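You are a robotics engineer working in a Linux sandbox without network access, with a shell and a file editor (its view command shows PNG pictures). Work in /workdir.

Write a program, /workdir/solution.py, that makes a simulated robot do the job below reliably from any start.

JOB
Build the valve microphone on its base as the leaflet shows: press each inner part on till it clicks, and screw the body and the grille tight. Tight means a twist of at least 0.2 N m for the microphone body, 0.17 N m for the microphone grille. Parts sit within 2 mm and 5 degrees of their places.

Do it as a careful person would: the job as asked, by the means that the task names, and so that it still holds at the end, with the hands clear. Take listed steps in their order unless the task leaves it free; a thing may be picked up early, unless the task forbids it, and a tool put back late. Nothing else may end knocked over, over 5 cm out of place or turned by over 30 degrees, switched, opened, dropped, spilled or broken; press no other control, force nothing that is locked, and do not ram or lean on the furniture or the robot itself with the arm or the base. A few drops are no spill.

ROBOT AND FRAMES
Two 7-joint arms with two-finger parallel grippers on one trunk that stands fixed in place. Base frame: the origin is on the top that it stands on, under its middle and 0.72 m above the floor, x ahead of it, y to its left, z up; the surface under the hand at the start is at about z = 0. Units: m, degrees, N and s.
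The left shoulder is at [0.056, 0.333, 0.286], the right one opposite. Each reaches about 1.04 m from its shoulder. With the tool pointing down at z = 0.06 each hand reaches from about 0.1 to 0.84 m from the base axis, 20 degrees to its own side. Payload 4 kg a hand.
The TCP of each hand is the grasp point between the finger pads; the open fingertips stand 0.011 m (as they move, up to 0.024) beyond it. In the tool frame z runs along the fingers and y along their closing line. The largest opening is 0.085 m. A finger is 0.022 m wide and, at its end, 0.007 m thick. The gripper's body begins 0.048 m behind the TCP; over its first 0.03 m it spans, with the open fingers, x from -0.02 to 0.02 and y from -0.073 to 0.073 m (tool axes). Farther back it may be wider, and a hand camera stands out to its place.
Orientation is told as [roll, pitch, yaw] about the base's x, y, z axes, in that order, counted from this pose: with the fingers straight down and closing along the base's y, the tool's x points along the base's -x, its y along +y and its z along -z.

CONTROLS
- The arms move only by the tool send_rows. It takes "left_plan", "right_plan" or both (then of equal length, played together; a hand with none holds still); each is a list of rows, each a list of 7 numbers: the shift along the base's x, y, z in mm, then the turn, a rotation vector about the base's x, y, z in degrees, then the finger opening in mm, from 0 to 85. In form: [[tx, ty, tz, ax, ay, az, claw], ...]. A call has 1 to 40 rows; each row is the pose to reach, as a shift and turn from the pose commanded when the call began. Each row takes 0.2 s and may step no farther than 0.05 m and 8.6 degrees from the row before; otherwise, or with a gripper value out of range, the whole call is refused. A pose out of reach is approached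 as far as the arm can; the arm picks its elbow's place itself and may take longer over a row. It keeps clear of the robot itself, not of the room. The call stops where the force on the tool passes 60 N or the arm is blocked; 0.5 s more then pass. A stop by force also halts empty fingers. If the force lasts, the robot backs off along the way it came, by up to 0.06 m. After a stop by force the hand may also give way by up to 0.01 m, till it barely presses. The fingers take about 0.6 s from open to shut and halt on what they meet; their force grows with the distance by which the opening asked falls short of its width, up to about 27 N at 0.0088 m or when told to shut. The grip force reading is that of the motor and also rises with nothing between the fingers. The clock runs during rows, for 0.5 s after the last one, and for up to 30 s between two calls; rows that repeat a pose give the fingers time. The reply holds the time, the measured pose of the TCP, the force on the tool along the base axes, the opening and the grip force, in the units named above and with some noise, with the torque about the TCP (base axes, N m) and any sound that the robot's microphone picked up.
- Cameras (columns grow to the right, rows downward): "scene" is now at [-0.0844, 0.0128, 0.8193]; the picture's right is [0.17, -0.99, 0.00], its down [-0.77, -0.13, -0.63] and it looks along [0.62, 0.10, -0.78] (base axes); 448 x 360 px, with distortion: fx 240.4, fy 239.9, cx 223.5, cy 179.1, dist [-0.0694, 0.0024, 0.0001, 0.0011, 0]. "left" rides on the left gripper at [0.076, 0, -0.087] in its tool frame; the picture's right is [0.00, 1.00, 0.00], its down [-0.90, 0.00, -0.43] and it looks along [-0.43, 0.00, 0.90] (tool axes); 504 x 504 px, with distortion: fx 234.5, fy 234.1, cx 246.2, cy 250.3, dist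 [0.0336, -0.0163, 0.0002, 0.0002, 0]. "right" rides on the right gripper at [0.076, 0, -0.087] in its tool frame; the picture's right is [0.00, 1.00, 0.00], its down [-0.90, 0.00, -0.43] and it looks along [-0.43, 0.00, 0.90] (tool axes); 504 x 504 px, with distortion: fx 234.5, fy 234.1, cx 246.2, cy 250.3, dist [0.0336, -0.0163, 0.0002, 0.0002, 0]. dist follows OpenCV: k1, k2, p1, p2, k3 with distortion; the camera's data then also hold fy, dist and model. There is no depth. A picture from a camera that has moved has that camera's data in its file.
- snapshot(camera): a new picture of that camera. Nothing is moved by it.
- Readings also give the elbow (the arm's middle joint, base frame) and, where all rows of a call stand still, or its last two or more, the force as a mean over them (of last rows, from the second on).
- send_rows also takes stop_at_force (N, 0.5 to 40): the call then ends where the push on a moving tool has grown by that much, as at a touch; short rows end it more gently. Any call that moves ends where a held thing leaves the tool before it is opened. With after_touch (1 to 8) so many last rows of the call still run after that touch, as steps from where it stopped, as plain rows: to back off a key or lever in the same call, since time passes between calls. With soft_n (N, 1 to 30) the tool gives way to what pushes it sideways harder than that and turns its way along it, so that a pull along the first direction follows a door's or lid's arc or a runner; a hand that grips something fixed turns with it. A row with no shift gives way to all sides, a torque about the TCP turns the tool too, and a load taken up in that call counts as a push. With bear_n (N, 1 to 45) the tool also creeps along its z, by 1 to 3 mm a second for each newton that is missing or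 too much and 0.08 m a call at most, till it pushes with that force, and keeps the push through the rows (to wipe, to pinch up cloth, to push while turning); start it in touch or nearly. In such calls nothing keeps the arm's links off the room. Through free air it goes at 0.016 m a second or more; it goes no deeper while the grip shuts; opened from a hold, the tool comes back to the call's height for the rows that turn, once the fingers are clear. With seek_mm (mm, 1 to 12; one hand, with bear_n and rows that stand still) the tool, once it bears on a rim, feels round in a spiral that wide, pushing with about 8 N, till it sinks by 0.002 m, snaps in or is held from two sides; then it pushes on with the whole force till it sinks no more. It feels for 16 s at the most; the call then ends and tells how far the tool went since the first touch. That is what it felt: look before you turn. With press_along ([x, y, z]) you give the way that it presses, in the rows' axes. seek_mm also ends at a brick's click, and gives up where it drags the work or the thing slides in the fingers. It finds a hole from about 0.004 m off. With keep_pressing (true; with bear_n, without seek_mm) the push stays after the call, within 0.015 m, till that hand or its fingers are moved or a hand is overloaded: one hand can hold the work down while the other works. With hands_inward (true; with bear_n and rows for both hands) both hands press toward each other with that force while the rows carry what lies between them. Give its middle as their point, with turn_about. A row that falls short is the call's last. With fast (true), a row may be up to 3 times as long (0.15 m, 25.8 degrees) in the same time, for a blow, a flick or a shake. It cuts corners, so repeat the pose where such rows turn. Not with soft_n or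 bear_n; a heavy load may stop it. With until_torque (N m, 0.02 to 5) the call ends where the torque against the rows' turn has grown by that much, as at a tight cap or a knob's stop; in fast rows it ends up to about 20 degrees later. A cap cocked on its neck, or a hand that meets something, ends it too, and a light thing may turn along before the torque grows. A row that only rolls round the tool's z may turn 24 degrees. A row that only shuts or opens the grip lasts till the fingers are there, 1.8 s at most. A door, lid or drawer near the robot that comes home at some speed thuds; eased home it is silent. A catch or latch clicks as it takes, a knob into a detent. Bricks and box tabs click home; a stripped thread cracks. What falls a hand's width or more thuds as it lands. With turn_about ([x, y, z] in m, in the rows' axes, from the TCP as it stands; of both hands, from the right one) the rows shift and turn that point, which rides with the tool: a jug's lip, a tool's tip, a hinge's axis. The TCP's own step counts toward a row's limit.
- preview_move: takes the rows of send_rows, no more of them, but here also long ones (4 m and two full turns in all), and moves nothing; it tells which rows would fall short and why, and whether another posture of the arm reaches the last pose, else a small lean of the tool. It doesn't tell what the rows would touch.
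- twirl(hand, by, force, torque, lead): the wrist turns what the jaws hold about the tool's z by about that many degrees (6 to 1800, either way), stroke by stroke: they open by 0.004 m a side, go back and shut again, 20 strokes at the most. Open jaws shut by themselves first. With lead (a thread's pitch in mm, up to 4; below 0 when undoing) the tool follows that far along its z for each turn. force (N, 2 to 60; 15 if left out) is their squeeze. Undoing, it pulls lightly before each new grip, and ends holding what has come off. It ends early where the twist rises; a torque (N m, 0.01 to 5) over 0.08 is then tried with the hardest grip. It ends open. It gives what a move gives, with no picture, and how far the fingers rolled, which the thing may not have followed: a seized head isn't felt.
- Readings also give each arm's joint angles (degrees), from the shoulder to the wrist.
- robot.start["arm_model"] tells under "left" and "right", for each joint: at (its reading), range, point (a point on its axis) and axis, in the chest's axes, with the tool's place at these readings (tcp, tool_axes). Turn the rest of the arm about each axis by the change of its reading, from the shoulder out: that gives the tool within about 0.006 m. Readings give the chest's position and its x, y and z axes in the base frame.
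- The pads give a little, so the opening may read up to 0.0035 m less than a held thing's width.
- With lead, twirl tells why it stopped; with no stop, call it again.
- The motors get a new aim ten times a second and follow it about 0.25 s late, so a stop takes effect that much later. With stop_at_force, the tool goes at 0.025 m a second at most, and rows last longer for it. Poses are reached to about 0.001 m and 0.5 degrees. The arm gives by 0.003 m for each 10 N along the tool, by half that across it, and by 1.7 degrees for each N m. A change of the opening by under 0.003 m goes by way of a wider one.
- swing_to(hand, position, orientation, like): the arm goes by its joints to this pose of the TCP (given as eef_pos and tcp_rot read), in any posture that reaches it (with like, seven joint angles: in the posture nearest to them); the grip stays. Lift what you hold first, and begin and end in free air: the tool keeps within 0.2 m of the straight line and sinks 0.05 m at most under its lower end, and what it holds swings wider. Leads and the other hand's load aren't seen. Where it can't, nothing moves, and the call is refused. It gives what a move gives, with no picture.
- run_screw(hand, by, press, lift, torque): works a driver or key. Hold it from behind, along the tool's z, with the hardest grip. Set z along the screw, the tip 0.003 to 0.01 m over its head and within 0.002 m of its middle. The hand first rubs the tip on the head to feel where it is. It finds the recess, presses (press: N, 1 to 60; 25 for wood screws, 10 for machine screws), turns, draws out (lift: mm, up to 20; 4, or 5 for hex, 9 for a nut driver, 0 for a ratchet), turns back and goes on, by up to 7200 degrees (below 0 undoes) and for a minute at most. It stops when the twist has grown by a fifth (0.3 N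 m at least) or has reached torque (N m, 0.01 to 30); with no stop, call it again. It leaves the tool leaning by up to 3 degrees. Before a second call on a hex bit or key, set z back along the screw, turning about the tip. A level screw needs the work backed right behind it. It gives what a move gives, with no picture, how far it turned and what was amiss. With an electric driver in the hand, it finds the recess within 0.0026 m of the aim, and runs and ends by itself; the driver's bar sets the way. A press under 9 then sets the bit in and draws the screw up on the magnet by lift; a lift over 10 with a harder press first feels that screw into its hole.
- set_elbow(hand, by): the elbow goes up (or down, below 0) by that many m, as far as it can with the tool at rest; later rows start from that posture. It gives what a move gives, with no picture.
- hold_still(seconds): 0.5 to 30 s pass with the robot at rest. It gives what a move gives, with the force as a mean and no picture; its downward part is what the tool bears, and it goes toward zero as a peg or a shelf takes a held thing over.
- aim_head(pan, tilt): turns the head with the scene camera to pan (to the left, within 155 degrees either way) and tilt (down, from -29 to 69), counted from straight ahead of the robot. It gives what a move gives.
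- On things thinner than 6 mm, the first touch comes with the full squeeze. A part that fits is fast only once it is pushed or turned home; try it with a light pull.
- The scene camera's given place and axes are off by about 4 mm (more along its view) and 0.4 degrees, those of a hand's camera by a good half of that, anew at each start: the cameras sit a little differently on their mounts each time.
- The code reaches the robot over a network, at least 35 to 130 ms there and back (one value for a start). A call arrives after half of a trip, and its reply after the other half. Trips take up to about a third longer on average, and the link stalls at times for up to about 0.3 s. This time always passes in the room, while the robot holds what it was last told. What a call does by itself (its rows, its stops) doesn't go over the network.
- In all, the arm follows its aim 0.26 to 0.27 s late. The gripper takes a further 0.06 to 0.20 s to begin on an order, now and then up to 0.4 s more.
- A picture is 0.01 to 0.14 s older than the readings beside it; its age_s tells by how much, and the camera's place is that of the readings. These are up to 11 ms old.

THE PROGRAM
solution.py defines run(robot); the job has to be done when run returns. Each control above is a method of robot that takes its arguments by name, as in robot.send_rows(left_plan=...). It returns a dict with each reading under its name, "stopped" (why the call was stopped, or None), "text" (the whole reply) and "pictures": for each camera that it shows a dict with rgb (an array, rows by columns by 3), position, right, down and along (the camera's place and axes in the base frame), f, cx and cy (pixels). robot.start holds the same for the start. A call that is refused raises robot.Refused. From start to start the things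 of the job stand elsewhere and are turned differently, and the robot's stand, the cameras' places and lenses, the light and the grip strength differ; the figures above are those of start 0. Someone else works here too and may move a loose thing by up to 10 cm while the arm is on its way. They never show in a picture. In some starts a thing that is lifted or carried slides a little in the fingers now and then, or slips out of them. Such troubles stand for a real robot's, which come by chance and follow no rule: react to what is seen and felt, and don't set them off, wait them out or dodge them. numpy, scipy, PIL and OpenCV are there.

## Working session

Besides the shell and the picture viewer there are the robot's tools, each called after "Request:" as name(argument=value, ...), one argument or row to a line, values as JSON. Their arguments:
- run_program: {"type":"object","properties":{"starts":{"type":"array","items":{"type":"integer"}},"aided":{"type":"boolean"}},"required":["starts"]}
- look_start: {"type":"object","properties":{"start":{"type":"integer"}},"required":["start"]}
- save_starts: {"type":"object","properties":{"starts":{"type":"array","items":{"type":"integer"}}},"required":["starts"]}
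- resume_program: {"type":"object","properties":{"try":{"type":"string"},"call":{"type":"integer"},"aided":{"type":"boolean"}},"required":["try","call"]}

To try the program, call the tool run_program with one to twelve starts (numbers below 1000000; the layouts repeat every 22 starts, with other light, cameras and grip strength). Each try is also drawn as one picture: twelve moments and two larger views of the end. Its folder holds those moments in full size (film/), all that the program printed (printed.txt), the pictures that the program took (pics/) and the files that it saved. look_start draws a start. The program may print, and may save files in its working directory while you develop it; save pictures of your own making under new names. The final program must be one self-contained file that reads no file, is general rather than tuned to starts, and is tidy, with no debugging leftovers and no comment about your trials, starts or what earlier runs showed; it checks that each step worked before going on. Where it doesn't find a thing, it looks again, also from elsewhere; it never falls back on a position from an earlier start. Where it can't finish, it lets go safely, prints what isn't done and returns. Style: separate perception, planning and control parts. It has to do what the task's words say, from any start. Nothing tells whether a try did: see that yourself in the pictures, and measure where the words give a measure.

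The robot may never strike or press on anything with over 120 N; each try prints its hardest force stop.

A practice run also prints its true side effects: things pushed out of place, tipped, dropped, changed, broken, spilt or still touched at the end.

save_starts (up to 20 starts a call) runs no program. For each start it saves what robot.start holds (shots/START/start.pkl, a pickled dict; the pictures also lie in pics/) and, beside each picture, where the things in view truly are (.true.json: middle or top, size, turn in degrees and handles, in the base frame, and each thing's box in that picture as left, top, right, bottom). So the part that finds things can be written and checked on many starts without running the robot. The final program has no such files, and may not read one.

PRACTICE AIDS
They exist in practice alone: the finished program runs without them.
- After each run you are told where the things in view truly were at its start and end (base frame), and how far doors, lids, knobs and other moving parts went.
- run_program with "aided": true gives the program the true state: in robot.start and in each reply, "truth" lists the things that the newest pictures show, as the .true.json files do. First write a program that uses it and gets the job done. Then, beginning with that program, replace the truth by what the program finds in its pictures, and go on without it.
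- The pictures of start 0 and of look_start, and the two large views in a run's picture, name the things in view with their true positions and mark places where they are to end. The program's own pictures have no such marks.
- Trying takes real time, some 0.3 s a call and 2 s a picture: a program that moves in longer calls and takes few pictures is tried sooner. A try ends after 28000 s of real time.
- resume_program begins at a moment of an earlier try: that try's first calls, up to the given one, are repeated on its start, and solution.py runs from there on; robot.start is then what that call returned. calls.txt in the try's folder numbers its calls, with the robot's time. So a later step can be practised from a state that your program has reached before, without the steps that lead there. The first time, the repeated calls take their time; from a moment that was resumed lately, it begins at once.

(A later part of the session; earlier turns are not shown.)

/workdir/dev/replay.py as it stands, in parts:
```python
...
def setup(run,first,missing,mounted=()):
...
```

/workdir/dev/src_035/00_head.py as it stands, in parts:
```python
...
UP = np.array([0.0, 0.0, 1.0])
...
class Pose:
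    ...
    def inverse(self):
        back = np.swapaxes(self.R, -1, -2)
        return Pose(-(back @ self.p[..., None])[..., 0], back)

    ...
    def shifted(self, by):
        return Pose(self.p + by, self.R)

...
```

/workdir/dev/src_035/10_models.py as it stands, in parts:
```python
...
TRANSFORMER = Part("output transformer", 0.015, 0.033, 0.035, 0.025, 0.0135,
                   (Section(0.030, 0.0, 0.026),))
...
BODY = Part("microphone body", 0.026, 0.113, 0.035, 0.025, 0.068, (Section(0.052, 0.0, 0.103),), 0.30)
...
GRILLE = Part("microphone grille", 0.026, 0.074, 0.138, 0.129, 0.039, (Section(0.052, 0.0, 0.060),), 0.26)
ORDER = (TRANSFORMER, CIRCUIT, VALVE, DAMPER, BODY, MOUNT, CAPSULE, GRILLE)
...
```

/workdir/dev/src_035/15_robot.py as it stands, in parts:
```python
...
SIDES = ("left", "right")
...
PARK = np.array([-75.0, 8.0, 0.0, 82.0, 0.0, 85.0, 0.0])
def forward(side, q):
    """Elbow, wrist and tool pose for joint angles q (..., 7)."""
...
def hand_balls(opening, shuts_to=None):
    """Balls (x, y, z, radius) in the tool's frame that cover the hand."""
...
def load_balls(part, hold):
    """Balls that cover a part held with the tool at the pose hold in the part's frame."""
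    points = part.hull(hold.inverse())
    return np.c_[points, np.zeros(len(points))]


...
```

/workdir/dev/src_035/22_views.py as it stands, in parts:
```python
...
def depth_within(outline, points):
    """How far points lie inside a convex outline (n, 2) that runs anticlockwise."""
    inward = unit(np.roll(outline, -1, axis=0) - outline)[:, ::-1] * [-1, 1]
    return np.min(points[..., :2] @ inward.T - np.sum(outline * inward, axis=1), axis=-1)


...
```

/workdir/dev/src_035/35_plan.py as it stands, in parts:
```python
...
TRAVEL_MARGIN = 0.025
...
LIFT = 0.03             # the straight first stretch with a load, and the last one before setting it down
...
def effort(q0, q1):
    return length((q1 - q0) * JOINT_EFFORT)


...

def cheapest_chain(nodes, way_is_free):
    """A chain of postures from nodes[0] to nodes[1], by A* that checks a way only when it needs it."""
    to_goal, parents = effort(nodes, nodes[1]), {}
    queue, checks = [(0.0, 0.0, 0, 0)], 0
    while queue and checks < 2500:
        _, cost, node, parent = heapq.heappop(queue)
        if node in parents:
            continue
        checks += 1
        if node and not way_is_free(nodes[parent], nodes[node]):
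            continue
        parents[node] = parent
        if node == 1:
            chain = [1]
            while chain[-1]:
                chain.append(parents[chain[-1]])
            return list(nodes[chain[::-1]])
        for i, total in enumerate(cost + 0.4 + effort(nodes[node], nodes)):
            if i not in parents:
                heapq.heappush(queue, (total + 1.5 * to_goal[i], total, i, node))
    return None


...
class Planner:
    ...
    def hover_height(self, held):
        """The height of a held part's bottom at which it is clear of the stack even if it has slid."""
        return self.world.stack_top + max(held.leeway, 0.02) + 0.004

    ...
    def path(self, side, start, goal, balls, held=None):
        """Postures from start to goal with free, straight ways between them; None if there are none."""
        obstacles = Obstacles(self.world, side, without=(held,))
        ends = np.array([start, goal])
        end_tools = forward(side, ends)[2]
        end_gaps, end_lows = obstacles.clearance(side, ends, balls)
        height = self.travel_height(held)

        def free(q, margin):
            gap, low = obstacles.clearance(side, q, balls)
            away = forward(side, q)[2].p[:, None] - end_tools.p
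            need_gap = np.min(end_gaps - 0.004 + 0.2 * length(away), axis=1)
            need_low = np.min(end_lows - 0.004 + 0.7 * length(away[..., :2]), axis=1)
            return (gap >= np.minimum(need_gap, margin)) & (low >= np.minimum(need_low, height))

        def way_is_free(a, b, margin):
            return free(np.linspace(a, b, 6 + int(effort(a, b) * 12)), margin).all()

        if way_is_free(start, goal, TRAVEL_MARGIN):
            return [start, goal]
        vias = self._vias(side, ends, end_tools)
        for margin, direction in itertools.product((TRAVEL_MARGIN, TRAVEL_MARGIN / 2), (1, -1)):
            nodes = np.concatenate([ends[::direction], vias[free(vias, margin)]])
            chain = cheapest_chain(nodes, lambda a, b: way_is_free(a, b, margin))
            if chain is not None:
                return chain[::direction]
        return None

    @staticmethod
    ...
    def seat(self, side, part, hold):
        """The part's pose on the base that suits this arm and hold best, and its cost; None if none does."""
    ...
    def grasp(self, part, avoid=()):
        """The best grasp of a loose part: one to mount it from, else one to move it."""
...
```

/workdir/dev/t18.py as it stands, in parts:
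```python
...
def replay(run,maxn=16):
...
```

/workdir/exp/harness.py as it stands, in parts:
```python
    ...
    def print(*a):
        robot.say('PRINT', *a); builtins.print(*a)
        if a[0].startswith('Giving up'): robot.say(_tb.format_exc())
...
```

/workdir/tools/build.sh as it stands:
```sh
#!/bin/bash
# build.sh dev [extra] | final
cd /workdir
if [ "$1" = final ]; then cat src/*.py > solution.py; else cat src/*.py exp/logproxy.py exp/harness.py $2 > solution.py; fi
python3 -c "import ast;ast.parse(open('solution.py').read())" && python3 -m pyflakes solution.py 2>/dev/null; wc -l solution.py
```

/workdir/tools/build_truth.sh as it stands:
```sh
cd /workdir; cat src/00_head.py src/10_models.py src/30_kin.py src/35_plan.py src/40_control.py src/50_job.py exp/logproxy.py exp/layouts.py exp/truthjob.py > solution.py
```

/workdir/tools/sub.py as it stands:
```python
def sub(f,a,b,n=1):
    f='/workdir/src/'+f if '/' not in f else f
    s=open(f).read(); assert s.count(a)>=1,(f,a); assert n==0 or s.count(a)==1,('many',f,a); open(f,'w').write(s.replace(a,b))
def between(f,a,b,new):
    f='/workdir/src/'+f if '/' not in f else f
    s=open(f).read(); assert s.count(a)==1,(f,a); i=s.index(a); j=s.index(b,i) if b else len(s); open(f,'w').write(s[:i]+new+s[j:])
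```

Request:
run_program(
  starts=[1022,1023,1024,1025,1026,1027,1028,1029,1030,1031,1032],
)

```text
start 1022: the program ran to its end; ended at 859 s after 377 calls; force stops 0; side effects: none; picture: runs/035_start1022/film.png
truly, at the start (base frame, m): microphone base middle [0.599, 0.225, 0.018], turned 173.0 degrees; output transformer middle [0.607, 0.073, 0.017], turned -61.0 degrees; round circuit board middle [0.724, 0.08, 0.01], turned -139.0 degrees; microphone valve middle [0.922, 0.252, 0.027], turned 31.0 degrees; valve damper middle [0.907, 0.068, 0.017], turned -88.0 degrees; microphone body middle [0.135, 0.001, 0.057], turned -25.0 degrees; capsule mount middle [0.363, 0.139, 0.011], turned 163.0 degrees; microphone capsule middle [0.128, 0.177, 0.024], turned -61.0 degrees; microphone grille middle [0.193, 0.132, 0.046], turned -14.0 degrees; microphone leaflet middle [0.586, -0.201, 0.133], turned 178.0 degrees; microphone shell board middle [0.218, 0.143, 0.01], turned 178.0 degrees
truly, at the end (base frame, m): microphone base middle [0.599, 0.225, 0.018], turned 173.0 degrees; microphone body middle [0.599, 0.225, 0.082], turned 6.0 degrees; microphone grille middle [0.599, 0.225, 0.166], turned 33.0 degrees
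The microphone is built.

start 1023: the program ran to its end; ended at 690 s after 309 calls; force stops 0; side effects: none; picture: runs/035_start1023/film.png
truly, at the start (base frame, m): microphone base middle [0.43, -0.059, 0.018], turned 87.0 degrees; output transformer middle [0.408, -0.363, 0.026], turned 61.0 degrees; round circuit board middle [0.613, -0.188, 0.01], turned -164.0 degrees; microphone valve middle [0.362, -0.184, 0.027], turned 62.0 degrees; valve damper middle [0.437, -0.232, 0.008], turned 127.0 degrees; microphone body middle [0.645, 0.281, 0.057], turned -126.0 degrees; capsule mount middle [0.389, 0.302, 0.02], turned 59.0 degrees; microphone capsule middle [0.647, 0.106, 0.024], turned -26.0 degrees; microphone grille middle [0.684, 0.001, 0.037], turned 110.0 degrees; microphone insides board middle [0.481, -0.409, 0.009], turned 92.0 degrees; microphone shell board middle [0.464, 0.245, 0.01], turned 89.0 degrees; microphone leaflet middle [0.185, 0.003, 0.133], turned 87.0 degrees
truly, at the end (base frame, m): microphone base middle [0.43, -0.059, 0.018], turned 87.0 degrees; microphone body middle [0.43, -0.059, 0.082], turned -173.0 degrees; microphone grille middle [0.43, -0.059, 0.166], turned 96.0 degrees
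The microphone is built.

start 1024: the program ran to its end; ended at 816 s after 358 calls; force stops 0; side effects: none; picture: runs/035_start1024/film.png
truly, at the start (base frame, m): microphone base middle [0.286, -0.023, 0.018], turned 71.0 degrees; output transformer middle [0.064, 0.213, 0.017], turned 163.0 degrees; round circuit board middle [0.203, 0.389, 0.01], turned 19.0 degrees; microphone valve middle [0.356, 0.218, 0.027], turned -34.0 degrees; valve damper middle [0.089, 0.128, 0.008], turned -169.0 degrees; microphone body middle [0.264, -0.172, 0.057], turned -14.0 degrees; capsule mount middle [0.238, -0.263, 0.02], turned -100.0 degrees; microphone capsule middle [0.062, -0.167, 0.024], turned -27.0 degrees; microphone grille middle [0.371, -0.283, 0.037], turned 31.0 degrees; microphone leaflet middle [0.514, 0.084, 0.133], turned -89.0 degrees; microphone insides board middle [0.227, 0.297, 0.009], turned -87.0 degrees; microphone shell board middle [0.22, -0.33, 0.01], turned -90.0 degrees
truly, at the end (base frame, m): microphone base middle [0.286, -0.023, 0.018], turned 71.0 degrees; microphone body middle [0.286, -0.023, 0.082], turned -40.0 degrees; microphone grille middle [0.286, -0.023, 0.166], turned 35.0 degrees
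The microphone is built.

start 1025: the program ran to its end; ended at 831 s after 347 calls; force stops 0; side effects: none; picture: runs/035_start1025/film.png
truly, at the start (base frame, m): microphone base middle [0.244, 0.001, 0.018], turned -87.0 degrees; output transformer middle [0.217, 0.146, 0.017], turned 173.0 degrees; round circuit board middle [0.085, 0.144, 0.01], turned 141.0 degrees; microphone valve middle [0.113, -0.049, 0.027], turned 94.0 degrees; valve damper middle [0.225, 0.242, 0.017], turned 147.0 degrees; microphone body middle [0.202, -0.149, 0.057], turned 65.0 degrees; capsule mount middle [0.312, -0.28, 0.015], turned 6.0 degrees; microphone capsule middle [0.224, -0.34, 0.033], turned -116.0 degrees; microphone grille middle [0.299, -0.406, 0.046], turned 20.0 degrees; microphone leaflet middle [0.498, 0.061, 0.133], turned -103.0 degrees; microphone shell board middle [0.231, -0.361, 0.01], turned -74.0 degrees; microphone insides board middle [0.218, 0.318, 0.009], turned -92.0 degrees
truly, at the end (base frame, m): microphone base middle [0.244, 0.001, 0.018], turned -86.0 degrees; microphone body middle [0.244, 0.001, 0.082], turned 113.0 degrees; microphone grille middle [0.244, 0.001, 0.166], turned 98.0 degrees
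The microphone is built.

start 1026: the program ran to its end; ended at 827 s after 345 calls; force stops 0; side effects: none; picture: runs/035_start1026/film.png
truly, at the start (base frame, m): microphone base middle [0.567, 0.277, 0.018], turned -153.0 degrees; output transformer middle [0.92, 0.035, 0.017], turned -107.0 degrees; round circuit board middle [0.808, 0.27, 0.01], turned -69.0 degrees; microphone valve middle [0.695, 0.18, 0.027], turned 7.0 degrees; valve damper middle [0.595, 0.142, 0.008], turned 155.0 degrees; microphone body middle [0.426, 0.022, 0.057], turned 25.0 degrees; capsule mount middle [0.293, 0.067, 0.02], turned -133.0 degrees; microphone capsule middle [0.282, 0.002, 0.024], turned -7.0 degrees; microphone grille middle [0.338, 0.26, 0.037], turned 85.0 degrees; microphone leaflet middle [0.571, -0.188, 0.133], turned -164.0 degrees; microphone shell board middle [0.22, 0.13, 0.01], turned 180.0 degrees
truly, at the end (base frame, m): microphone base middle [0.567, 0.277, 0.018], turned -154.0 degrees; microphone body middle [0.567, 0.277, 0.082], turned 43.0 degrees; microphone grille middle [0.567, 0.277, 0.166], turned 118.0 degrees
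The microphone is built.

start 1027: the program ran to its end; ended at 979 s after 385 calls; force stops 0; side effects: none; picture: runs/035_start1027/film.png
truly, at the start (base frame, m): microphone base middle [0.087, -0.186, 0.018], turned 98.0 degrees; output transformer middle [0.224, 0.222, 0.017], turned -21.0 degrees; round circuit board middle [0.211, 0.097, 0.019], turned -91.0 degrees; microphone valve middle [0.149, -0.021, 0.027], turned 80.0 degrees; valve damper middle [0.334, 0.185, 0.008], turned 68.0 degrees; microphone body middle [0.26, -0.417, 0.057], turned 34.0 degrees; microphone capsule middle [0.248, -0.325, 0.024], turned -143.0 degrees; microphone grille middle [0.361, -0.218, 0.037], turned 67.0 degrees; microphone leaflet middle [0.545, -0.222, 0.133], turned -80.0 degrees; microphone shell board middle [0.157, -0.583, 0.01], turned -82.0 degrees; microphone insides board middle [0.22, 0.09, 0.009], turned -90.0 degrees
truly, at the end (base frame, m): microphone base middle [0.087, -0.186, 0.018], turned 98.0 degrees; microphone body middle [0.087, -0.186, 0.082], turned -172.0 degrees; microphone grille middle [0.087, -0.186, 0.166], turned 100.0 degrees; microphone shell board middle [0.157, -0.583, 0.01], turned -82.0 degrees
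The microphone is built.

start 1028: the program ran to its end; ended at 805 s after 359 calls; force stops 0; side effects: none; picture: runs/035_start1028/film.png
truly, at the start (base frame, m): microphone base middle [0.469, 0.028, 0.018], turned 139.0 degrees; output transformer middle [0.157, -0.081, 0.015], turned -140.0 degrees; round circuit board middle [0.297, 0.021, 0.01], turned 11.0 degrees; microphone valve middle [0.355, -0.181, 0.027], turned -73.0 degrees; valve damper middle [0.353, -0.029, 0.008], turned -24.0 degrees; microphone body middle [0.589, 0.102, 0.057], turned -21.0 degrees; capsule mount middle [0.736, 0.119, 0.011], turned -123.0 degrees; microphone capsule middle [0.617, 0.03, 0.024], turned 47.0 degrees; microphone grille middle [0.522, 0.172, 0.037], turned 19.0 degrees; microphone shell board middle [0.643, 0.268, 0.01], turned 53.0 degrees; microphone leaflet middle [0.218, 0.192, 0.133], turned 46.0 degrees; microphone insides board middle [0.202, -0.196, 0.009], turned 42.0 degrees
truly, at the end (base frame, m): microphone base middle [0.47, 0.028, 0.018], turned 139.0 degrees; microphone body middle [0.47, 0.028, 0.082], turned -34.0 degrees; microphone grille middle [0.47, 0.028, 0.166], turned 10.0 degrees
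The microphone is built.

start 1029: the program ran to its end; ended at 931 s after 410 calls; force stops 0; side effects: vmic tube on the floor; picture: runs/035_start1029/film.png
truly, at the start (base frame, m): microphone base middle [0.589, 0.246, 0.018], turned 10.0 degrees; output transformer middle [0.916, 0.182, 0.026], turned -14.0 degrees; round circuit board middle [0.483, -0.007, 0.01], turned -108.0 degrees; microphone valve middle [0.74, 0.29, 0.027], turned 41.0 degrees; valve damper middle [0.824, 0.257, 0.008], turned 168.0 degrees; microphone body middle [0.218, -0.036, 0.026], turned -175.0 degrees; capsule mount middle [0.145, 0.221, 0.017], turned 128.0 degrees; microphone capsule middle [0.324, 0.052, 0.024], turned -115.0 degrees; microphone grille middle [0.411, 0.092, 0.037], turned -28.0 degrees; microphone leaflet middle [0.508, -0.181, 0.133], turned -170.0 degrees; microphone shell board middle [0.21, 0.129, 0.01], turned 180.0 degrees
truly, at the end (base frame, m): microphone base middle [0.589, 0.246, 0.018], turned 10.0 degrees; output transformer middle [0.589, 0.246, 0.042], turned -104.0 degrees; round circuit board middle [0.589, 0.246, 0.062], turned -94.0 degrees; microphone valve middle [0.589, 0.246, 0.091], turned 41.0 degrees; valve damper middle [0.589, 0.246, 0.114], turned 170.0 degrees; microphone body middle [0.628, -0.959, -0.694], turned -49.0 degrees; capsule mount middle [0.145, 0.221, 0.017], turned 128.0 degrees; microphone capsule middle [0.324, 0.052, 0.024], turned -115.0 degrees; microphone grille middle [0.411, 0.092, 0.037], turned -28.0 degrees
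Trying again: the microphone body slipped out of the fingers.
Trying again: the microphone body slipped out of the fingers.
Giving up: the microphone body is not to be found.
Not mounted: microphone body, capsule mount, microphone capsule, microphone grille.

start 1030: the program ran to its end; ended at 925 s after 405 calls; force stops 0; side effects: none; picture: runs/035_start1030/film.png
truly, at the start (base frame, m): microphone base middle [0.41, 0.228, 0.018], turned -17.0 degrees; output transformer middle [0.727, 0.246, 0.017], turned -4.0 degrees; round circuit board middle [0.88, 0.077, 0.01], turned 171.0 degrees; microphone valve middle [0.51, 0.023, 0.027], turned 92.0 degrees; valve damper middle [0.385, 0.081, 0.008], turned 150.0 degrees; microphone body middle [-0.018, 0.169, 0.057], turned 31.0 degrees; capsule mount middle [0.155, 0.254, 0.015], turned -54.0 degrees; microphone capsule middle [0.371, -0.002, 0.024], turned -151.0 degrees; microphone grille middle [0.295, 0.018, 0.037], turned 83.0 degrees; microphone leaflet middle [0.532, -0.194, 0.133], turned 180.0 degrees; microphone shell board middle [0.128, 0.148, 0.01], turned -173.0 degrees
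truly, at the end (base frame, m): microphone base middle [0.41, 0.228, 0.018], turned -17.0 degrees; microphone body middle [0.41, 0.228, 0.082], turned 155.0 degrees; microphone grille middle [0.41, 0.228, 0.166], turned 115.0 degrees
The microphone is built.

start 1031: the program ran to its end; ended at 884 s after 393 calls; force stops 0; side effects: none; picture: runs/035_start1031/film.png
truly, at the start (base frame, m): microphone base middle [0.523, 0.129, 0.018], turned -178.0 degrees; output transformer middle [0.505, -0.137, 0.017], turned -79.0 degrees; round circuit board middle [0.359, -0.126, 0.019], turned 79.0 degrees; microphone valve middle [0.351, -0.045, 0.027], turned -144.0 degrees; valve damper middle [0.273, -0.228, 0.014], turned 96.0 degrees; microphone body middle [0.887, 0.238, 0.057], turned 81.0 degrees; capsule mount middle [0.734, 0.432, 0.017], turned -4.0 degrees; microphone capsule middle [0.597, 0.396, 0.024], turned -101.0 degrees; microphone grille middle [0.792, 0.098, 0.037], turned -12.0 degrees; microphone insides board middle [0.276, -0.12, 0.009], turned 45.0 degrees; microphone leaflet middle [0.246, 0.227, 0.133], turned 36.0 degrees; microphone shell board middle [0.712, 0.328, 0.01], turned 49.0 degrees
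truly, at the end (base frame, m): microphone base middle [0.523, 0.129, 0.018], turned -178.0 degrees; microphone body middle [0.523, 0.129, 0.082], turned 23.0 degrees; microphone grille middle [0.523, 0.129, 0.166], turned -7.0 degrees
The microphone is built.

start 1032: the program ran to its end; ended at 444 s after 176 calls; force stops 0; side effects: vmic transformer on the floor; picture: runs/035_start1032/film.png
truly, at the start (base frame, m): microphone base middle [0.468, 0.063, 0.018], turned 25.0 degrees; output transformer middle [0.642, 0.124, 0.02], turned -13.0 degrees; round circuit board middle [0.891, 0.027, 0.01], turned 51.0 degrees; microphone valve middle [0.57, 0.257, 0.027], turned 21.0 degrees; valve damper middle [0.731, 0.06, 0.017], turned 146.0 degrees; microphone body middle [0.239, 0.305, 0.026], turned 159.0 degrees; capsule mount middle [0.238, 0.089, 0.011], turned -139.0 degrees; microphone capsule middle [0.312, 0.067, 0.024], turned 20.0 degrees; microphone grille middle [0.172, 0.011, 0.037], turned -72.0 degrees; microphone leaflet middle [0.495, -0.173, 0.133], turned 177.0 degrees; microphone insides board middle [0.74, 0.13, 0.009], turned 180.0 degrees
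truly, at the end (base frame, m): microphone base middle [0.468, 0.063, 0.018], turned 25.0 degrees; round circuit board middle [0.891, 0.027, 0.01], turned 51.0 degrees; microphone valve middle [0.57, 0.257, 0.027], turned 21.0 degrees; valve damper middle [0.731, 0.06, 0.017], turned 146.0 degrees; microphone body middle [0.239, 0.305, 0.026], turned 159.0 degrees; capsule mount middle [0.238, 0.089, 0.011], turned -139.0 degrees; microphone capsule middle [0.312, 0.067, 0.024], turned 20.0 degrees; microphone grille middle [0.172, 0.011, 0.037], turned -72.0 degrees
Trying again: the output transformer slipped out of the fingers.
Giving up: the output transformer is not to be found.
Not mounted: output transformer, round circuit board, microphone valve, valve damper, microphone body, capsule mount, microphone capsule, microphone grille.
```

```bash
cd /workdir; for s in 1029 1032; do echo == $s; head -3 runs/035_start$s/calls.txt | cut -c1-200; grep -n -i -B5 -A1 -E "thud|left the|leaves|slip" runs/035_start$s/calls.txt | cut -c1-260 | head -40; done; sed -n 1,135p src/40_control.py
```

```text
== 1029
1 1.2 s send_rows
2 2.9 s send_rows
3 11.0 s swing_to
== 1032
1 1.4 s send_rows
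2 2.5 s send_rows
3 11.0 s swing_to


# =====================================================================================
# Control: the arms
# =====================================================================================

ROW_SHIFT, ROW_TURN = 0.04, 7.0     # the longest row in free air
SQUEEZE = 0.010                     # the opening asked falls short of a part's width by this


class Mishap(Exception):
    """A step did not go as planned. It may be tried again."""


class Refused(Mishap):
    """The robot has refused a call."""


class NoWay(Mishap):
    """An arm can't get to where it was to go."""


class Dropped(Mishap):
    """A part has left the fingers."""

    def __init__(self, part, place):
        super().__init__(f"the {part.name} slipped out of the fingers")
        self.part, self.place = part, place


class Hopeless(Exception):
    """The job can't be finished."""


class Rig:
    """The robot, its latest readings and all that it has heard."""

    def __init__(self, robot):
        self.robot, self.readings, self.sounds = robot, robot.start, []

    def call(self, control, **arguments):
        try:
            reply = getattr(self.robot, control)(**arguments)
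        except self.robot.Refused as refusal:
            raise Refused(f"{control} was refused: {refusal}") from None
        self.readings = reply
        self.sounds += [line for line in reply["text"].splitlines() if line.startswith("heard")]
        return reply

    def picture(self, camera):
        return self.robot.snapshot(camera=camera)["pictures"][camera]

    def heard(self, sound, since):
        return any(sound in line for line in self.sounds[since:])


def straight(start, goal, step=ROW_SHIFT):
    """Poses, one a row, along the straight line from start to goal."""
    spin = rotation_vector(goal.R @ start.R.T)
    count = int(max(length(goal.p - start.p) / step, length(spin) / ROW_TURN)) + 1
    share = np.linspace(0.0, 1.0, count + 1)[1:, None]
    return Pose(start.p + share * (goal.p - start.p),
                Rotation.from_rotvec(share * spin, degrees=True).as_matrix() @ start.R)


def swings(side, start, end):
    """Postures that cut the way from one posture to another into stretches without a wide bow or a dip."""
    points = forward(side, np.linspace(start, end, 9))[2].p
    bow = length(points - np.linspace(points[0], points[-1], 9)).max()
    if bow < 0.14 and points[:, 2].min() > points[[0, -1], 2].min() - 0.03:
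        return [end]
    return swings(side, start, (start + end) / 2) + swings(side, (start + end) / 2, end)


class Arm:
    def __init__(self, rig, side):
        self.rig, self.side = rig, side
        self.claw = WIDE_OPEN       # the opening asked
        self.part = None            # what it holds, and how
        self.grasp = None

    def reading(self, name):
        return np.array(self.rig.readings[f"{self.side}_{name}"], float)

    @property
    def pose(self):
        turned = Rotation.from_euler("xyz", self.reading("tcp_rot"), degrees=True).as_matrix()
        return Pose(self.reading("eef_pos"), turned @ TOOL_DOWN)

    @property
    def opening(self):
        return float(self.reading("opening"))

    @property
    def posture(self):
        return inverse(self.side, self.pose)[0]

    @property
    def load_pose(self):
        return self.pose @ self.grasp.hold.inverse()

    def balls(self):
        hand = hand_balls(max(self.opening, self.claw))
        return hand if self.part is None else np.concatenate([hand, load_balls(self.part, self.grasp.hold)])

    # ---- moves

    def command(self, control, **arguments):
        """Calls one of the robot's controls; tells why it stopped, if it did."""
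        stopped = self.rig.call(control, **arguments)["stopped"]
        if self.part is not None and self.opening < self.grasp.width - 0.006:
            part = self.part
            self.release(self.grasp.opening)
            raise Dropped(part, self.pose.p * [1.0, 1.0, 0.0])
        return stopped

    def send(self, rows, **options):
        """Plays rows of shift (m) and turn."""
        plan = [[*map(float, row[:3] * 1000), *map(float, row[3:]), float(self.claw * 1000)] for row in rows]
        return self.command("send_rows", **{f"{self.side}_plan": plan}, **options)

    def stay(self, rows, **options):
        return self.send(np.zeros((rows, 6)), **options)

    def follow(self, poses, rest=1, **options):
        """Goes through the poses in as few calls as can be; tells why it stopped, if it did."""
        first = 0
        while first < len(poses.p):
            here, ahead = self.pose, poses[first:first + 40 - rest]
            rows = np.c_[ahead.p - here.p, rotation_vector(ahead.R @ here.R.T)]
            rows = rows[:np.argmax(np.r_[length(rows[:, 3:]), 180.0] > 150.0)]
            if not len(rows) or length(rows[0, :3]) > 0.049 or length(rows[0, 3:]) > 8.5:
                return "the hand fell short of its way"
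            first += len(rows)
            stopped = self.send(np.concatenate([rows] + [rows[-1:]] * rest), **options)
```

View /workdir/runs/035_start1029/film.png

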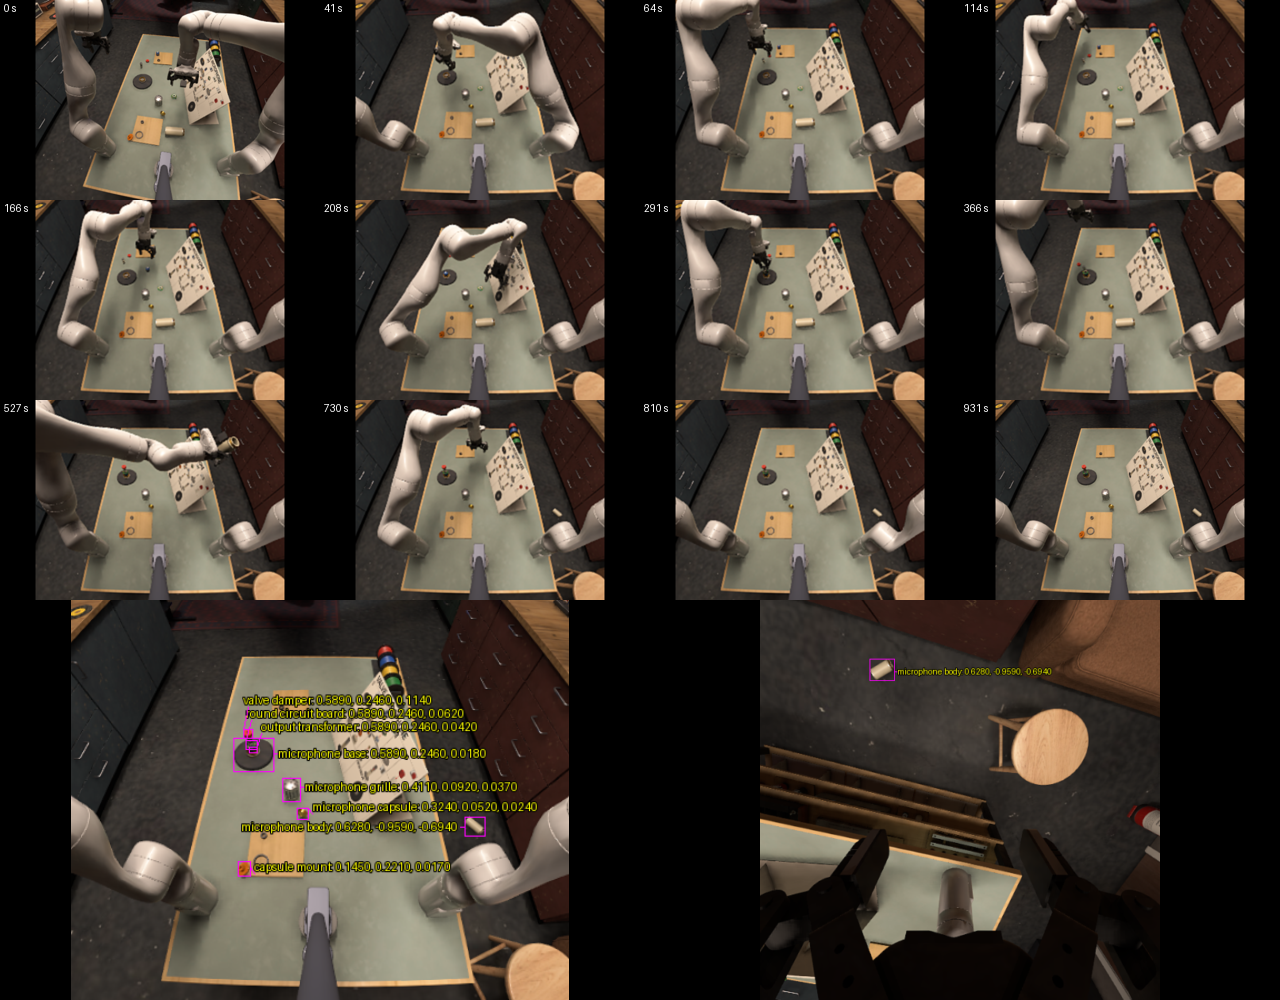

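```bash
cd /workdir && python3 - <<'E'
import sys; sys.path.insert(0,'tools')
from sub import sub
sub('35_plan.py','def cheapest_chain(nodes, way_is_free):','def cheapest_chain(nodes, tolls, way_is_free):')
sub('35_plan.py','enumerate(cost + 0.4 + effort(nodes[node], nodes))','enumerate(cost + tolls + effort(nodes[node], nodes))')
sub('35_plan.py','''        for margin, direction in itertools.product((TRAVEL_MARGIN, TRAVEL_MARGIN / 2), (1, -1)):
            nodes = np.concatenate([ends[::direction], vias[free(vias, margin)]])
            chain = cheapest_chain(nodes, lambda a, b: way_is_free(a, b, margin))
            if chain is not None:
                return chain[::direction]
        return None
''','''        cares = (0,) if held is None else (1, 0)
        for margin, care, direction in itertools.product((TRAVEL_MARGIN, TRAVEL_MARGIN / 2), cares, (1, -1)):
            nodes = np.concatenate([ends[::direction], vias[free(vias, margin)]])
            tolls = 0.4 + care * self._hazard(forward(side, nodes)[2].p)
            chain = cheapest_chain(nodes, tolls, lambda a, b: way_is_free(a, b, margin))
            if chain is not None:
                return chain[::direction]
        return None

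    def _hazard(self, points):
        """A cost for carrying a part through points that are high up, or near the table's edge or beyond it."""
        inside = depth_within(self.world.table, points)
        return 20 * np.maximum(points[:, 2] - 0.2, 0.0) + 20 * np.maximum(0.08 - inside, 0.0)
''')
E
cat > dev/t74.py <<'E'
exec(open('/workdir/dev/replay.py').read())
for run in sys.argv[1:]:
    sight,S,T=setup(run,8,()); w=sight.world; w.front=0.0
    pl=Planner(w,lambda:{s:PARK for s in SIDES},lambda p:depth_within(w.table,p)>0); hz=pl._hazard
    for i,part in enumerate(ORDER):
        w.mounted=list(ORDER[:i]); [w.places.pop(p,None) for p in w.mounted]
        if part not in (TRANSFORMER,BODY,GRILLE) or part not in w.places: continue
        g=pl.grasp(part)
        if g is None: continue
        a=inverse(g.side,(g.origin@g.hold).shifted(LIFT*UP))[0]
        if g.spot is not None: b=inverse(g.side,(g.spot@g.hold).shifted(LIFT*UP))[0]
        else: b=inverse(g.side,(pl.seat(g.side,part,g.hold)[0]@g.hold).shifted((pl.hover_height(part)-part.seat)*UP))[0]
        balls=np.concatenate([hand_balls(g.width),load_balls(part,g.hold)]); out=[]
        for h in (lambda p:0*p[:,0],hz):
            pl._hazard=h; t0=time.time(); P=pl.path(g.side,a,b,balls,part)
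            if P is None: out.append('None'); continue
            X=np.concatenate([forward(g.side,np.linspace(u,v,12))[2].p for u,v in zip(P,P[1:])])
            out.append('n%d z%.2f in%.2f e%.1f %.1fs'%(len(P),X[:,2].max(),depth_within(w.table,X).min(),sum(effort(u,v) for u,v in zip(P,P[1:])),time.time()-t0))
        print(run[-3:],part.name[-6:],'move' if g.spot is not None else 'mount',out,flush=True)
E
(timeout 40 python3 dev/t74.py runs/027_start237 runs/028_start24[01234] > /tmp/a.txt 2>&1 & timeout 40 python3 dev/t74.py runs/027_start22[789] runs/027_start23[0123] > /tmp/b.txt 2>&1; wait); cat /tmp/a.txt /tmp/b.txt
```

```text
237 former move ['n3 z0.23 in0.20 e3.8 0.1s', 'n3 z0.23 in0.20 e3.8 0.1s']
237 e body move ['n4 z0.22 in0.23 e7.9 0.3s', 'n4 z0.22 in0.23 e7.9 0.4s']
237 grille mount ['n3 z0.29 in0.14 e3.1 0.1s', 'n3 z0.29 in0.14 e3.1 0.2s']
240 former move ['n3 z0.10 in0.24 e2.3 0.1s', 'n3 z0.10 in0.24 e2.3 0.1s']
240 e body move ['n4 z0.22 in-0.07 e6.8 0.2s', 'n4 z0.24 in-0.01 e8.0 0.2s']
240 grille mount ['n3 z0.29 in0.31 e3.5 0.0s', 'n3 z0.29 in0.31 e3.5 0.2s']
241 former mount ['n3 z0.29 in0.11 e3.8 0.1s', 'n4 z0.22 in0.19 e3.7 0.1s']
241 e body mount ['n3 z0.29 in0.12 e3.0 0.1s', 'n3 z0.25 in0.19 e2.8 0.1s']
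241 grille mount ['n3 z0.29 in0.19 e4.6 0.1s', 'n3 z0.28 in0.18 e5.2 0.1s']
242 former move ['n3 z0.14 in0.06 e2.3 0.1s', 'n3 z0.18 in0.06 e2.3 0.1s']
242 e body mount ['n3 z0.29 in0.06 e2.9 0.1s', 'n3 z0.25 in0.06 e2.9 0.2s']
242 grille mount ['n3 z0.29 in0.12 e3.4 0.1s', 'n3 z0.29 in0.12 e3.4 0.7s']
243 former mount ['n3 z0.18 in0.19 e3.0 0.1s', 'n3 z0.18 in0.19 e3.0 0.1s']
243 e body mount ['n3 z0.29 in0.19 e2.3 0.1s', 'n3 z0.25 in0.19 e2.1 0.1s']
243 grille move ['n3 z0.22 in0.10 e3.0 0.1s', 'n4 z0.20 in0.10 e2.7 0.1s']
244 former mount ['n4 z0.20 in0.12 e4.0 0.1s', 'n4 z0.20 in0.12 e4.0 0.1s']
244 e body mount ['n3 z0.29 in0.16 e2.8 0.1s', 'n3 z0.25 in0.16 e2.8 0.1s']
244 grille move ['n3 z0.13 in0.15 e1.0 0.0s', 'n3 z0.13 in0.15 e1.0 0.0s']
227 former mount ['n3 z0.20 in0.20 e2.5 0.1s', 'n3 z0.20 in0.20 e2.5 0.1s']
227 e body move ['n5 z0.38 in-0.02 e8.6 2.3s', 'n5 z0.31 in0.00 e8.7 5.4s']
227 grille mount ['n3 z0.29 in0.20 e2.9 0.1s', 'n3 z0.29 in0.20 e2.9 0.4s']
228 former move ['n3 z0.14 in0.24 e2.4 0.1s', 'n3 z0.14 in0.24 e2.4 0.1s']
228 e body mount ['n3 z0.29 in0.07 e3.0 0.1s', 'n3 z0.25 in0.07 e2.9 0.1s']
228 grille mount ['n3 z0.29 in0.17 e2.5 0.1s', 'n3 z0.29 in0.17 e2.5 0.2s']
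229 former mount ['n3 z0.18 in0.18 e2.1 0.1s', 'n3 z0.18 in0.18 e2.1 0.1s']
229 e body mount ['n4 z0.29 in0.18 e2.5 0.2s', 'n3 z0.25 in0.18 e2.5 0.2s']
229 grille mount ['n3 z0.29 in0.18 e2.4 0.1s', 'n3 z0.29 in0.18 e2.4 0.4s']
230 former mount ['n3 z0.18 in0.15 e1.8 0.2s', 'n3 z0.18 in0.15 e1.8 0.1s']
230 e body mount ['n3 z0.38 in0.15 e5.7 0.2s', 'n3 z0.25 in0.15 e5.4 0.1s']
230 grille move ['n3 z0.18 in0.25 e1.7 0.1s', 'n3 z0.18 in0.25 e1.7 0.1s']
231 former mount ['n4 z0.20 in0.28 e4.0 0.4s', 'n4 z0.20 in0.28 e4.0 0.2s']
231 e body mount ['n3 z0.28 in0.08 e2.8 0.1s', 'n3 z0.25 in0.08 e3.2 0.1s']
231 grille mount ['n3 z0.32 in0.04 e3.0 0.0s', 'n3 z0.29 in0.04 e3.4 0.1s']
232 former move ['n4 z0.14 in0.09 e3.9 0.1s', 'n4 z0.14 in0.09 e3.9 0.1s']
232 e body mount ['n3 z0.25 in0.29 e1.8 0.1s', 'n3 z0.25 in0.29 e1.8 0.1s']
232 grille mount ['n3 z0.29 in0.30 e3.9 0.1s', 'n3 z0.29 in0.30 e3.9 0.4s']
233 former mount ['n3 z0.18 in0.26 e2.3 0.2s', 'n3 z0.18 in0.26 e2.3 0.2s']
233 e body mount ['n3 z0.30 in0.24 e2.2 0.1s', 'n3 z0.25 in0.24 e2.0 0.1s']
233 grille move ['n3 z0.20 in0.26 e3.4 0.1s', 'n3 z0.20 in0.26 e3.4 0.1s']
```

```bash
cd /workdir && tools/build.sh final && cp solution.py dev/final_036.py && awk 'length>120' solution.py | wc -l; grep -c "_hazard" solution.py
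```

```text
2284 solution.py
0
2
```

Request:
run_program(
  starts=[1033,1034,1035,1036,1037,1038,1039,1040,1041,1042],
)

```text
start 1033: the program ran to its end; ended at 777 s after 334 calls; force stops 0; side effects: none; picture: runs/036_start1033/film.png
truly, at the start (base frame, m): microphone base middle [0.491, -0.086, 0.018], turned -93.0 degrees; output transformer middle [0.323, -0.328, 0.017], turned -101.0 degrees; round circuit board middle [0.559, -0.306, 0.01], turned 141.0 degrees; microphone valve middle [0.529, -0.449, 0.027], turned -30.0 degrees; valve damper middle [0.351, -0.234, 0.008], turned 77.0 degrees; microphone body middle [0.402, 0.042, 0.057], turned 168.0 degrees; capsule mount middle [0.496, 0.116, 0.016], turned 60.0 degrees; microphone capsule middle [0.543, 0.051, 0.024], turned -133.0 degrees; microphone grille middle [0.375, 0.266, 0.046], turned 58.0 degrees; microphone shell board middle [0.423, 0.203, 0.01], turned 74.0 degrees; microphone insides board middle [0.432, -0.444, 0.009], turned 91.0 degrees; microphone leaflet middle [0.184, -0.047, 0.133], turned 87.0 degrees
truly, at the end (base frame, m): microphone base middle [0.49, -0.086, 0.018], turned -93.0 degrees; microphone body middle [0.49, -0.086, 0.082], turned 144.0 degrees; microphone grille middle [0.49, -0.086, 0.166], turned 16.0 degrees
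The microphone is built.

start 1034: the program ran to its end; ended at 931 s after 393 calls; force stops 0; side effects: none; picture: runs/036_start1034/film.png
truly, at the start (base frame, m): microphone base middle [0.583, 0.27, 0.018], turned -2.0 degrees; output transformer middle [0.829, 0.319, 0.017], turned -167.0 degrees; round circuit board middle [0.77, 0.173, 0.01], turned 152.0 degrees; microphone valve middle [1.013, 0.03, 0.027], turned -152.0 degrees; valve damper middle [0.595, 0.018, 0.008], turned 131.0 degrees; microphone body middle [0.399, 0.328, 0.057], turned -36.0 degrees; capsule mount middle [0.338, 0.236, 0.011], turned 136.0 degrees; microphone capsule middle [0.341, 0.127, 0.033], turned 45.0 degrees; microphone grille middle [0.367, 0.054, 0.046], turned -142.0 degrees; microphone shell board middle [0.342, 0.122, 0.01], turned -176.0 degrees
truly, at the end (base frame, m): microphone base middle [0.583, 0.27, 0.018], turned -2.0 degrees; microphone body middle [0.583, 0.27, 0.082], turned -35.0 degrees; microphone grille middle [0.583, 0.27, 0.166], turned -95.0 degrees
The microphone is built.

start 1035: the program ran to its end; ended at 894 s after 379 calls; force stops 0; side effects: none; picture: runs/036_start1035/film.png
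truly, at the start (base frame, m): microphone base middle [0.489, 0.2, 0.018], turned 112.0 degrees; output transformer middle [0.667, 0.131, 0.017], turned -173.0 degrees; round circuit board middle [0.748, 0.176, 0.019], turned -156.0 degrees; microphone valve middle [0.799, 0.278, 0.027], turned 128.0 degrees; valve damper middle [0.944, 0.135, 0.008], turned -37.0 degrees; microphone body middle [0.394, 0.049, 0.057], turned -35.0 degrees; capsule mount middle [0.264, 0.019, 0.011], turned -77.0 degrees; microphone capsule middle [0.31, 0.19, 0.024], turned -113.0 degrees; microphone grille middle [0.201, 0.281, 0.037], turned 111.0 degrees; microphone shell board middle [0.219, 0.126, 0.01], turned 180.0 degrees; microphone leaflet middle [0.609, -0.194, 0.133], turned 179.0 degrees
truly, at the end (base frame, m): microphone base middle [0.489, 0.2, 0.018], turned 112.0 degrees; microphone body middle [0.489, 0.2, 0.082], turned -34.0 degrees; microphone grille middle [0.489, 0.2, 0.166], turned 84.0 degrees
The microphone is built.

start 1036: the program ran to its end; ended at 816 s after 350 calls; force stops 0; side effects: none; picture: runs/036_start1036/film.png
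truly, at the start (base frame, m): microphone base middle [0.575, -0.097, 0.018], turned -174.0 degrees; output transformer middle [0.457, -0.514, 0.017], turned 119.0 degrees; round circuit board middle [0.453, -0.415, 0.019], turned -72.0 degrees; microphone valve middle [0.456, -0.25, 0.027], turned -173.0 degrees; valve damper middle [0.386, -0.416, 0.012], turned -110.0 degrees; microphone body middle [0.349, 0.029, 0.057], turned 134.0 degrees; capsule mount middle [0.46, 0.152, 0.02], turned -11.0 degrees; microphone capsule middle [0.341, 0.255, 0.024], turned 56.0 degrees; microphone grille middle [0.595, 0.158, 0.037], turned -87.0 degrees; microphone insides board middle [0.48, -0.39, 0.009], turned 90.0 degrees; microphone shell board middle [0.48, 0.23, 0.01], turned 90.0 degrees; microphone leaflet middle [0.178, -0.045, 0.133], turned 86.0 degrees
truly, at the end (base frame, m): microphone base middle [0.575, -0.097, 0.018], turned -174.0 degrees; microphone valve middle [0.575, -0.097, 0.091], turned -174.0 degrees; microphone body middle [0.575, -0.097, 0.082], turned 85.0 degrees; capsule mount middle [0.575, -0.097, 0.143], turned -26.0 degrees; microphone capsule middle [0.575, -0.097, 0.169], turned 5.0 degrees; microphone grille middle [0.575, -0.097, 0.166], turned -112.0 degrees
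The microphone is built.

start 1037: the program ran to its end; ended at 1367 s after 592 calls; force stops 0; side effects: none; picture: runs/036_start1037/film.png
truly, at the start (base frame, m): microphone base middle [0.189, 0.127, 0.018], turned 25.0 degrees; output transformer middle [0.184, 0.501, 0.015], turned -5.0 degrees; round circuit board middle [0.311, 0.526, 0.01], turned 38.0 degrees; microphone valve middle [0.177, 0.315, 0.036], turned -105.0 degrees; valve damper middle [0.13, 0.272, 0.008], turned 161.0 degrees; microphone body middle [0.297, -0.253, 0.066], turned 39.0 degrees; capsule mount middle [0.076, -0.237, 0.011], turned 46.0 degrees; microphone capsule middle [0.143, -0.347, 0.024], turned 100.0 degrees; microphone grille middle [0.224, -0.037, 0.037], turned 171.0 degrees; microphone leaflet middle [0.547, 0.13, 0.133], turned -95.0 degrees; microphone shell board middle [0.213, -0.226, 0.01], turned -89.0 degrees; microphone insides board middle [0.22, 0.39, 0.009], turned -90.0 degrees
truly, at the end (base frame, m): microphone base middle [0.189, 0.127, 0.018], turned 24.0 degrees; microphone body middle [0.189, 0.127, 0.082], turned 86.0 degrees; microphone grille middle [0.189, 0.127, 0.166], turned -169.0 degrees
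Trying again: the output transformer slipped out of the fingers.
Trying again: the microphone capsule did not click.
Trying again: the microphone capsule did not click.
The microphone is built.

start 1038: the program ran to its end; ended at 815 s after 359 calls; force stops 0; side effects: none; picture: runs/036_start1038/film.png
truly, at the start (base frame, m): microphone base middle [0.509, -0.021, 0.018], turned 67.0 degrees; output transformer middle [0.276, -0.249, 0.02], turned -29.0 degrees; round circuit board middle [0.12, -0.141, 0.014], turned 47.0 degrees; microphone valve middle [0.331, -0.225, 0.027], turned -24.0 degrees; valve damper middle [0.402, 0.086, 0.008], turned -63.0 degrees; microphone body middle [0.684, 0.264, 0.066], turned -41.0 degrees; capsule mount middle [0.699, 0.182, 0.02], turned -58.0 degrees; microphone capsule middle [0.461, 0.201, 0.024], turned -28.0 degrees; microphone grille middle [0.538, 0.165, 0.037], turned 148.0 degrees; microphone insides board middle [0.239, -0.15, 0.009], turned 44.0 degrees; microphone leaflet middle [0.224, 0.207, 0.133], turned 44.0 degrees; microphone shell board middle [0.692, 0.263, 0.01], turned 27.0 degrees
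truly, at the end (base frame, m): microphone base middle [0.509, -0.021, 0.018], turned 67.0 degrees; microphone body middle [0.509, -0.021, 0.082], turned -52.0 degrees; microphone grille middle [0.509, -0.021, 0.166], turned 122.0 degrees
The microphone is built.

start 1039: the program ran to its end; ended at 856 s after 364 calls; force stops 0; side effects: none; picture: runs/036_start1039/film.png
truly, at the start (base frame, m): microphone base middle [0.473, 0.116, 0.018], turned 177.0 degrees; output transformer middle [0.272, -0.142, 0.026], turned -62.0 degrees; round circuit board middle [0.371, 0.005, 0.01], turned 123.0 degrees; microphone valve middle [0.298, 0.079, 0.027], turned -143.0 degrees; valve damper middle [0.482, -0.206, 0.008], turned 127.0 degrees; microphone body middle [0.8, 0.233, 0.057], turned -20.0 degrees; capsule mount middle [0.794, 0.377, 0.015], turned 31.0 degrees; microphone capsule middle [0.675, 0.129, 0.024], turned 92.0 degrees; microphone grille middle [0.627, 0.204, 0.037], turned 66.0 degrees; microphone leaflet middle [0.279, 0.283, 0.133], turned 51.0 degrees; microphone shell board middle [0.703, 0.324, 0.01], turned 47.0 degrees; microphone insides board middle [0.246, -0.147, 0.009], turned 37.0 degrees
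truly, at the end (base frame, m): microphone base middle [0.473, 0.116, 0.018], turned 177.0 degrees; microphone body middle [0.473, 0.116, 0.082], turned -48.0 degrees; microphone grille middle [0.473, 0.116, 0.166], turned 43.0 degrees
The microphone is built.

start 1040: the program ran to its end; ended at 754 s after 308 calls; force stops 0; side effects: none; picture: runs/036_start1040/film.png
truly, at the start (base frame, m): microphone base middle [0.596, 0.131, 0.018], turned 4.0 degrees; output transformer middle [0.67, -0.002, 0.017], turned -41.0 degrees; round circuit board middle [0.765, 0.288, 0.01], turned 116.0 degrees; microphone valve middle [0.578, 0.019, 0.027], turned -60.0 degrees; valve damper middle [0.734, 0.132, 0.008], turned -110.0 degrees; microphone body middle [0.351, 0.258, 0.057], turned 176.0 degrees; capsule mount middle [0.173, -0.01, 0.011], turned 133.0 degrees; microphone capsule middle [0.1, 0.155, 0.024], turned -162.0 degrees; microphone grille middle [0.498, 0.299, 0.037], turned 60.0 degrees; microphone leaflet middle [0.541, -0.181, 0.133], turned -167.0 degrees; microphone shell board middle [0.22, 0.13, 0.01], turned 180.0 degrees
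truly, at the end (base frame, m): microphone base middle [0.596, 0.131, 0.018], turned 3.0 degrees; microphone body middle [0.596, 0.131, 0.082], turned 155.0 degrees; microphone grille middle [0.596, 0.131, 0.166], turned 28.0 degrees
The microphone is built.

start 1041: the program ran to its end; ended at 919 s after 404 calls; force stops 0; side effects: none; picture: runs/036_start1041/film.png
truly, at the start (base frame, m): microphone base middle [0.164, -0.138, 0.018], turned -88.0 degrees; output transformer middle [0.189, 0.021, 0.017], turned 146.0 degrees; round circuit board middle [0.329, 0.265, 0.01], turned 169.0 degrees; microphone valve middle [0.166, 0.283, 0.027], turned -19.0 degrees; valve damper middle [0.115, 0.059, 0.008], turned 46.0 degrees; microphone body middle [0.384, -0.434, 0.026], turned 90.0 degrees; capsule mount middle [0.291, -0.315, 0.011], turned 54.0 degrees; microphone capsule middle [0.192, -0.322, 0.024], turned 148.0 degrees; microphone grille middle [0.305, -0.062, 0.037], turned 143.0 degrees; microphone leaflet middle [0.504, -0.035, 0.133], turned -103.0 degrees; microphone insides board middle [0.22, 0.19, 0.009], turned -90.0 degrees; microphone shell board middle [0.22, -0.43, 0.01], turned -90.0 degrees
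truly, at the end (base frame, m): microphone base middle [0.164, -0.138, 0.018], turned -88.0 degrees; microphone body middle [0.164, -0.138, 0.082], turned 87.0 degrees; microphone grille middle [0.164, -0.138, 0.166], turned 117.0 degrees
The microphone is built.

start 1042: the program ran to its end; ended at 886 s after 393 calls; force stops 0; side effects: none; picture: runs/036_start1042/film.png
truly, at the start (base frame, m): microphone base middle [0.425, 0.049, 0.018], turned -16.0 degrees; output transformer middle [0.801, 0.119, 0.026], turned 58.0 degrees; round circuit board middle [0.708, 0.023, 0.01], turned 61.0 degrees; microphone valve middle [0.513, 0.243, 0.027], turned 14.0 degrees; valve damper middle [0.864, 0.141, 0.017], turned -33.0 degrees; microphone body middle [0.476, 0.314, 0.057], turned 148.0 degrees; capsule mount middle [0.24, 0.28, 0.011], turned 103.0 degrees; microphone capsule middle [0.268, -0.002, 0.024], turned -139.0 degrees; microphone grille middle [0.431, 0.216, 0.037], turned -33.0 degrees; microphone leaflet middle [0.603, -0.197, 0.133], turned 178.0 degrees; microphone shell board middle [0.201, 0.124, 0.01], turned 175.0 degrees
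truly, at the end (base frame, m): microphone base middle [0.425, 0.048, 0.018], turned -16.0 degrees; microphone body middle [0.425, 0.048, 0.082], turned 106.0 degrees; capsule mount middle [0.425, 0.048, 0.143], turned 13.0 degrees; microphone grille middle [0.425, 0.048, 0.166], turned -45.0 degrees
The microphone is built.
```

```bash
cd /workdir && cmp solution.py dev/final_036.py && echo "solution.py is the tried file"
```

```text
solution.py is the tried file
```

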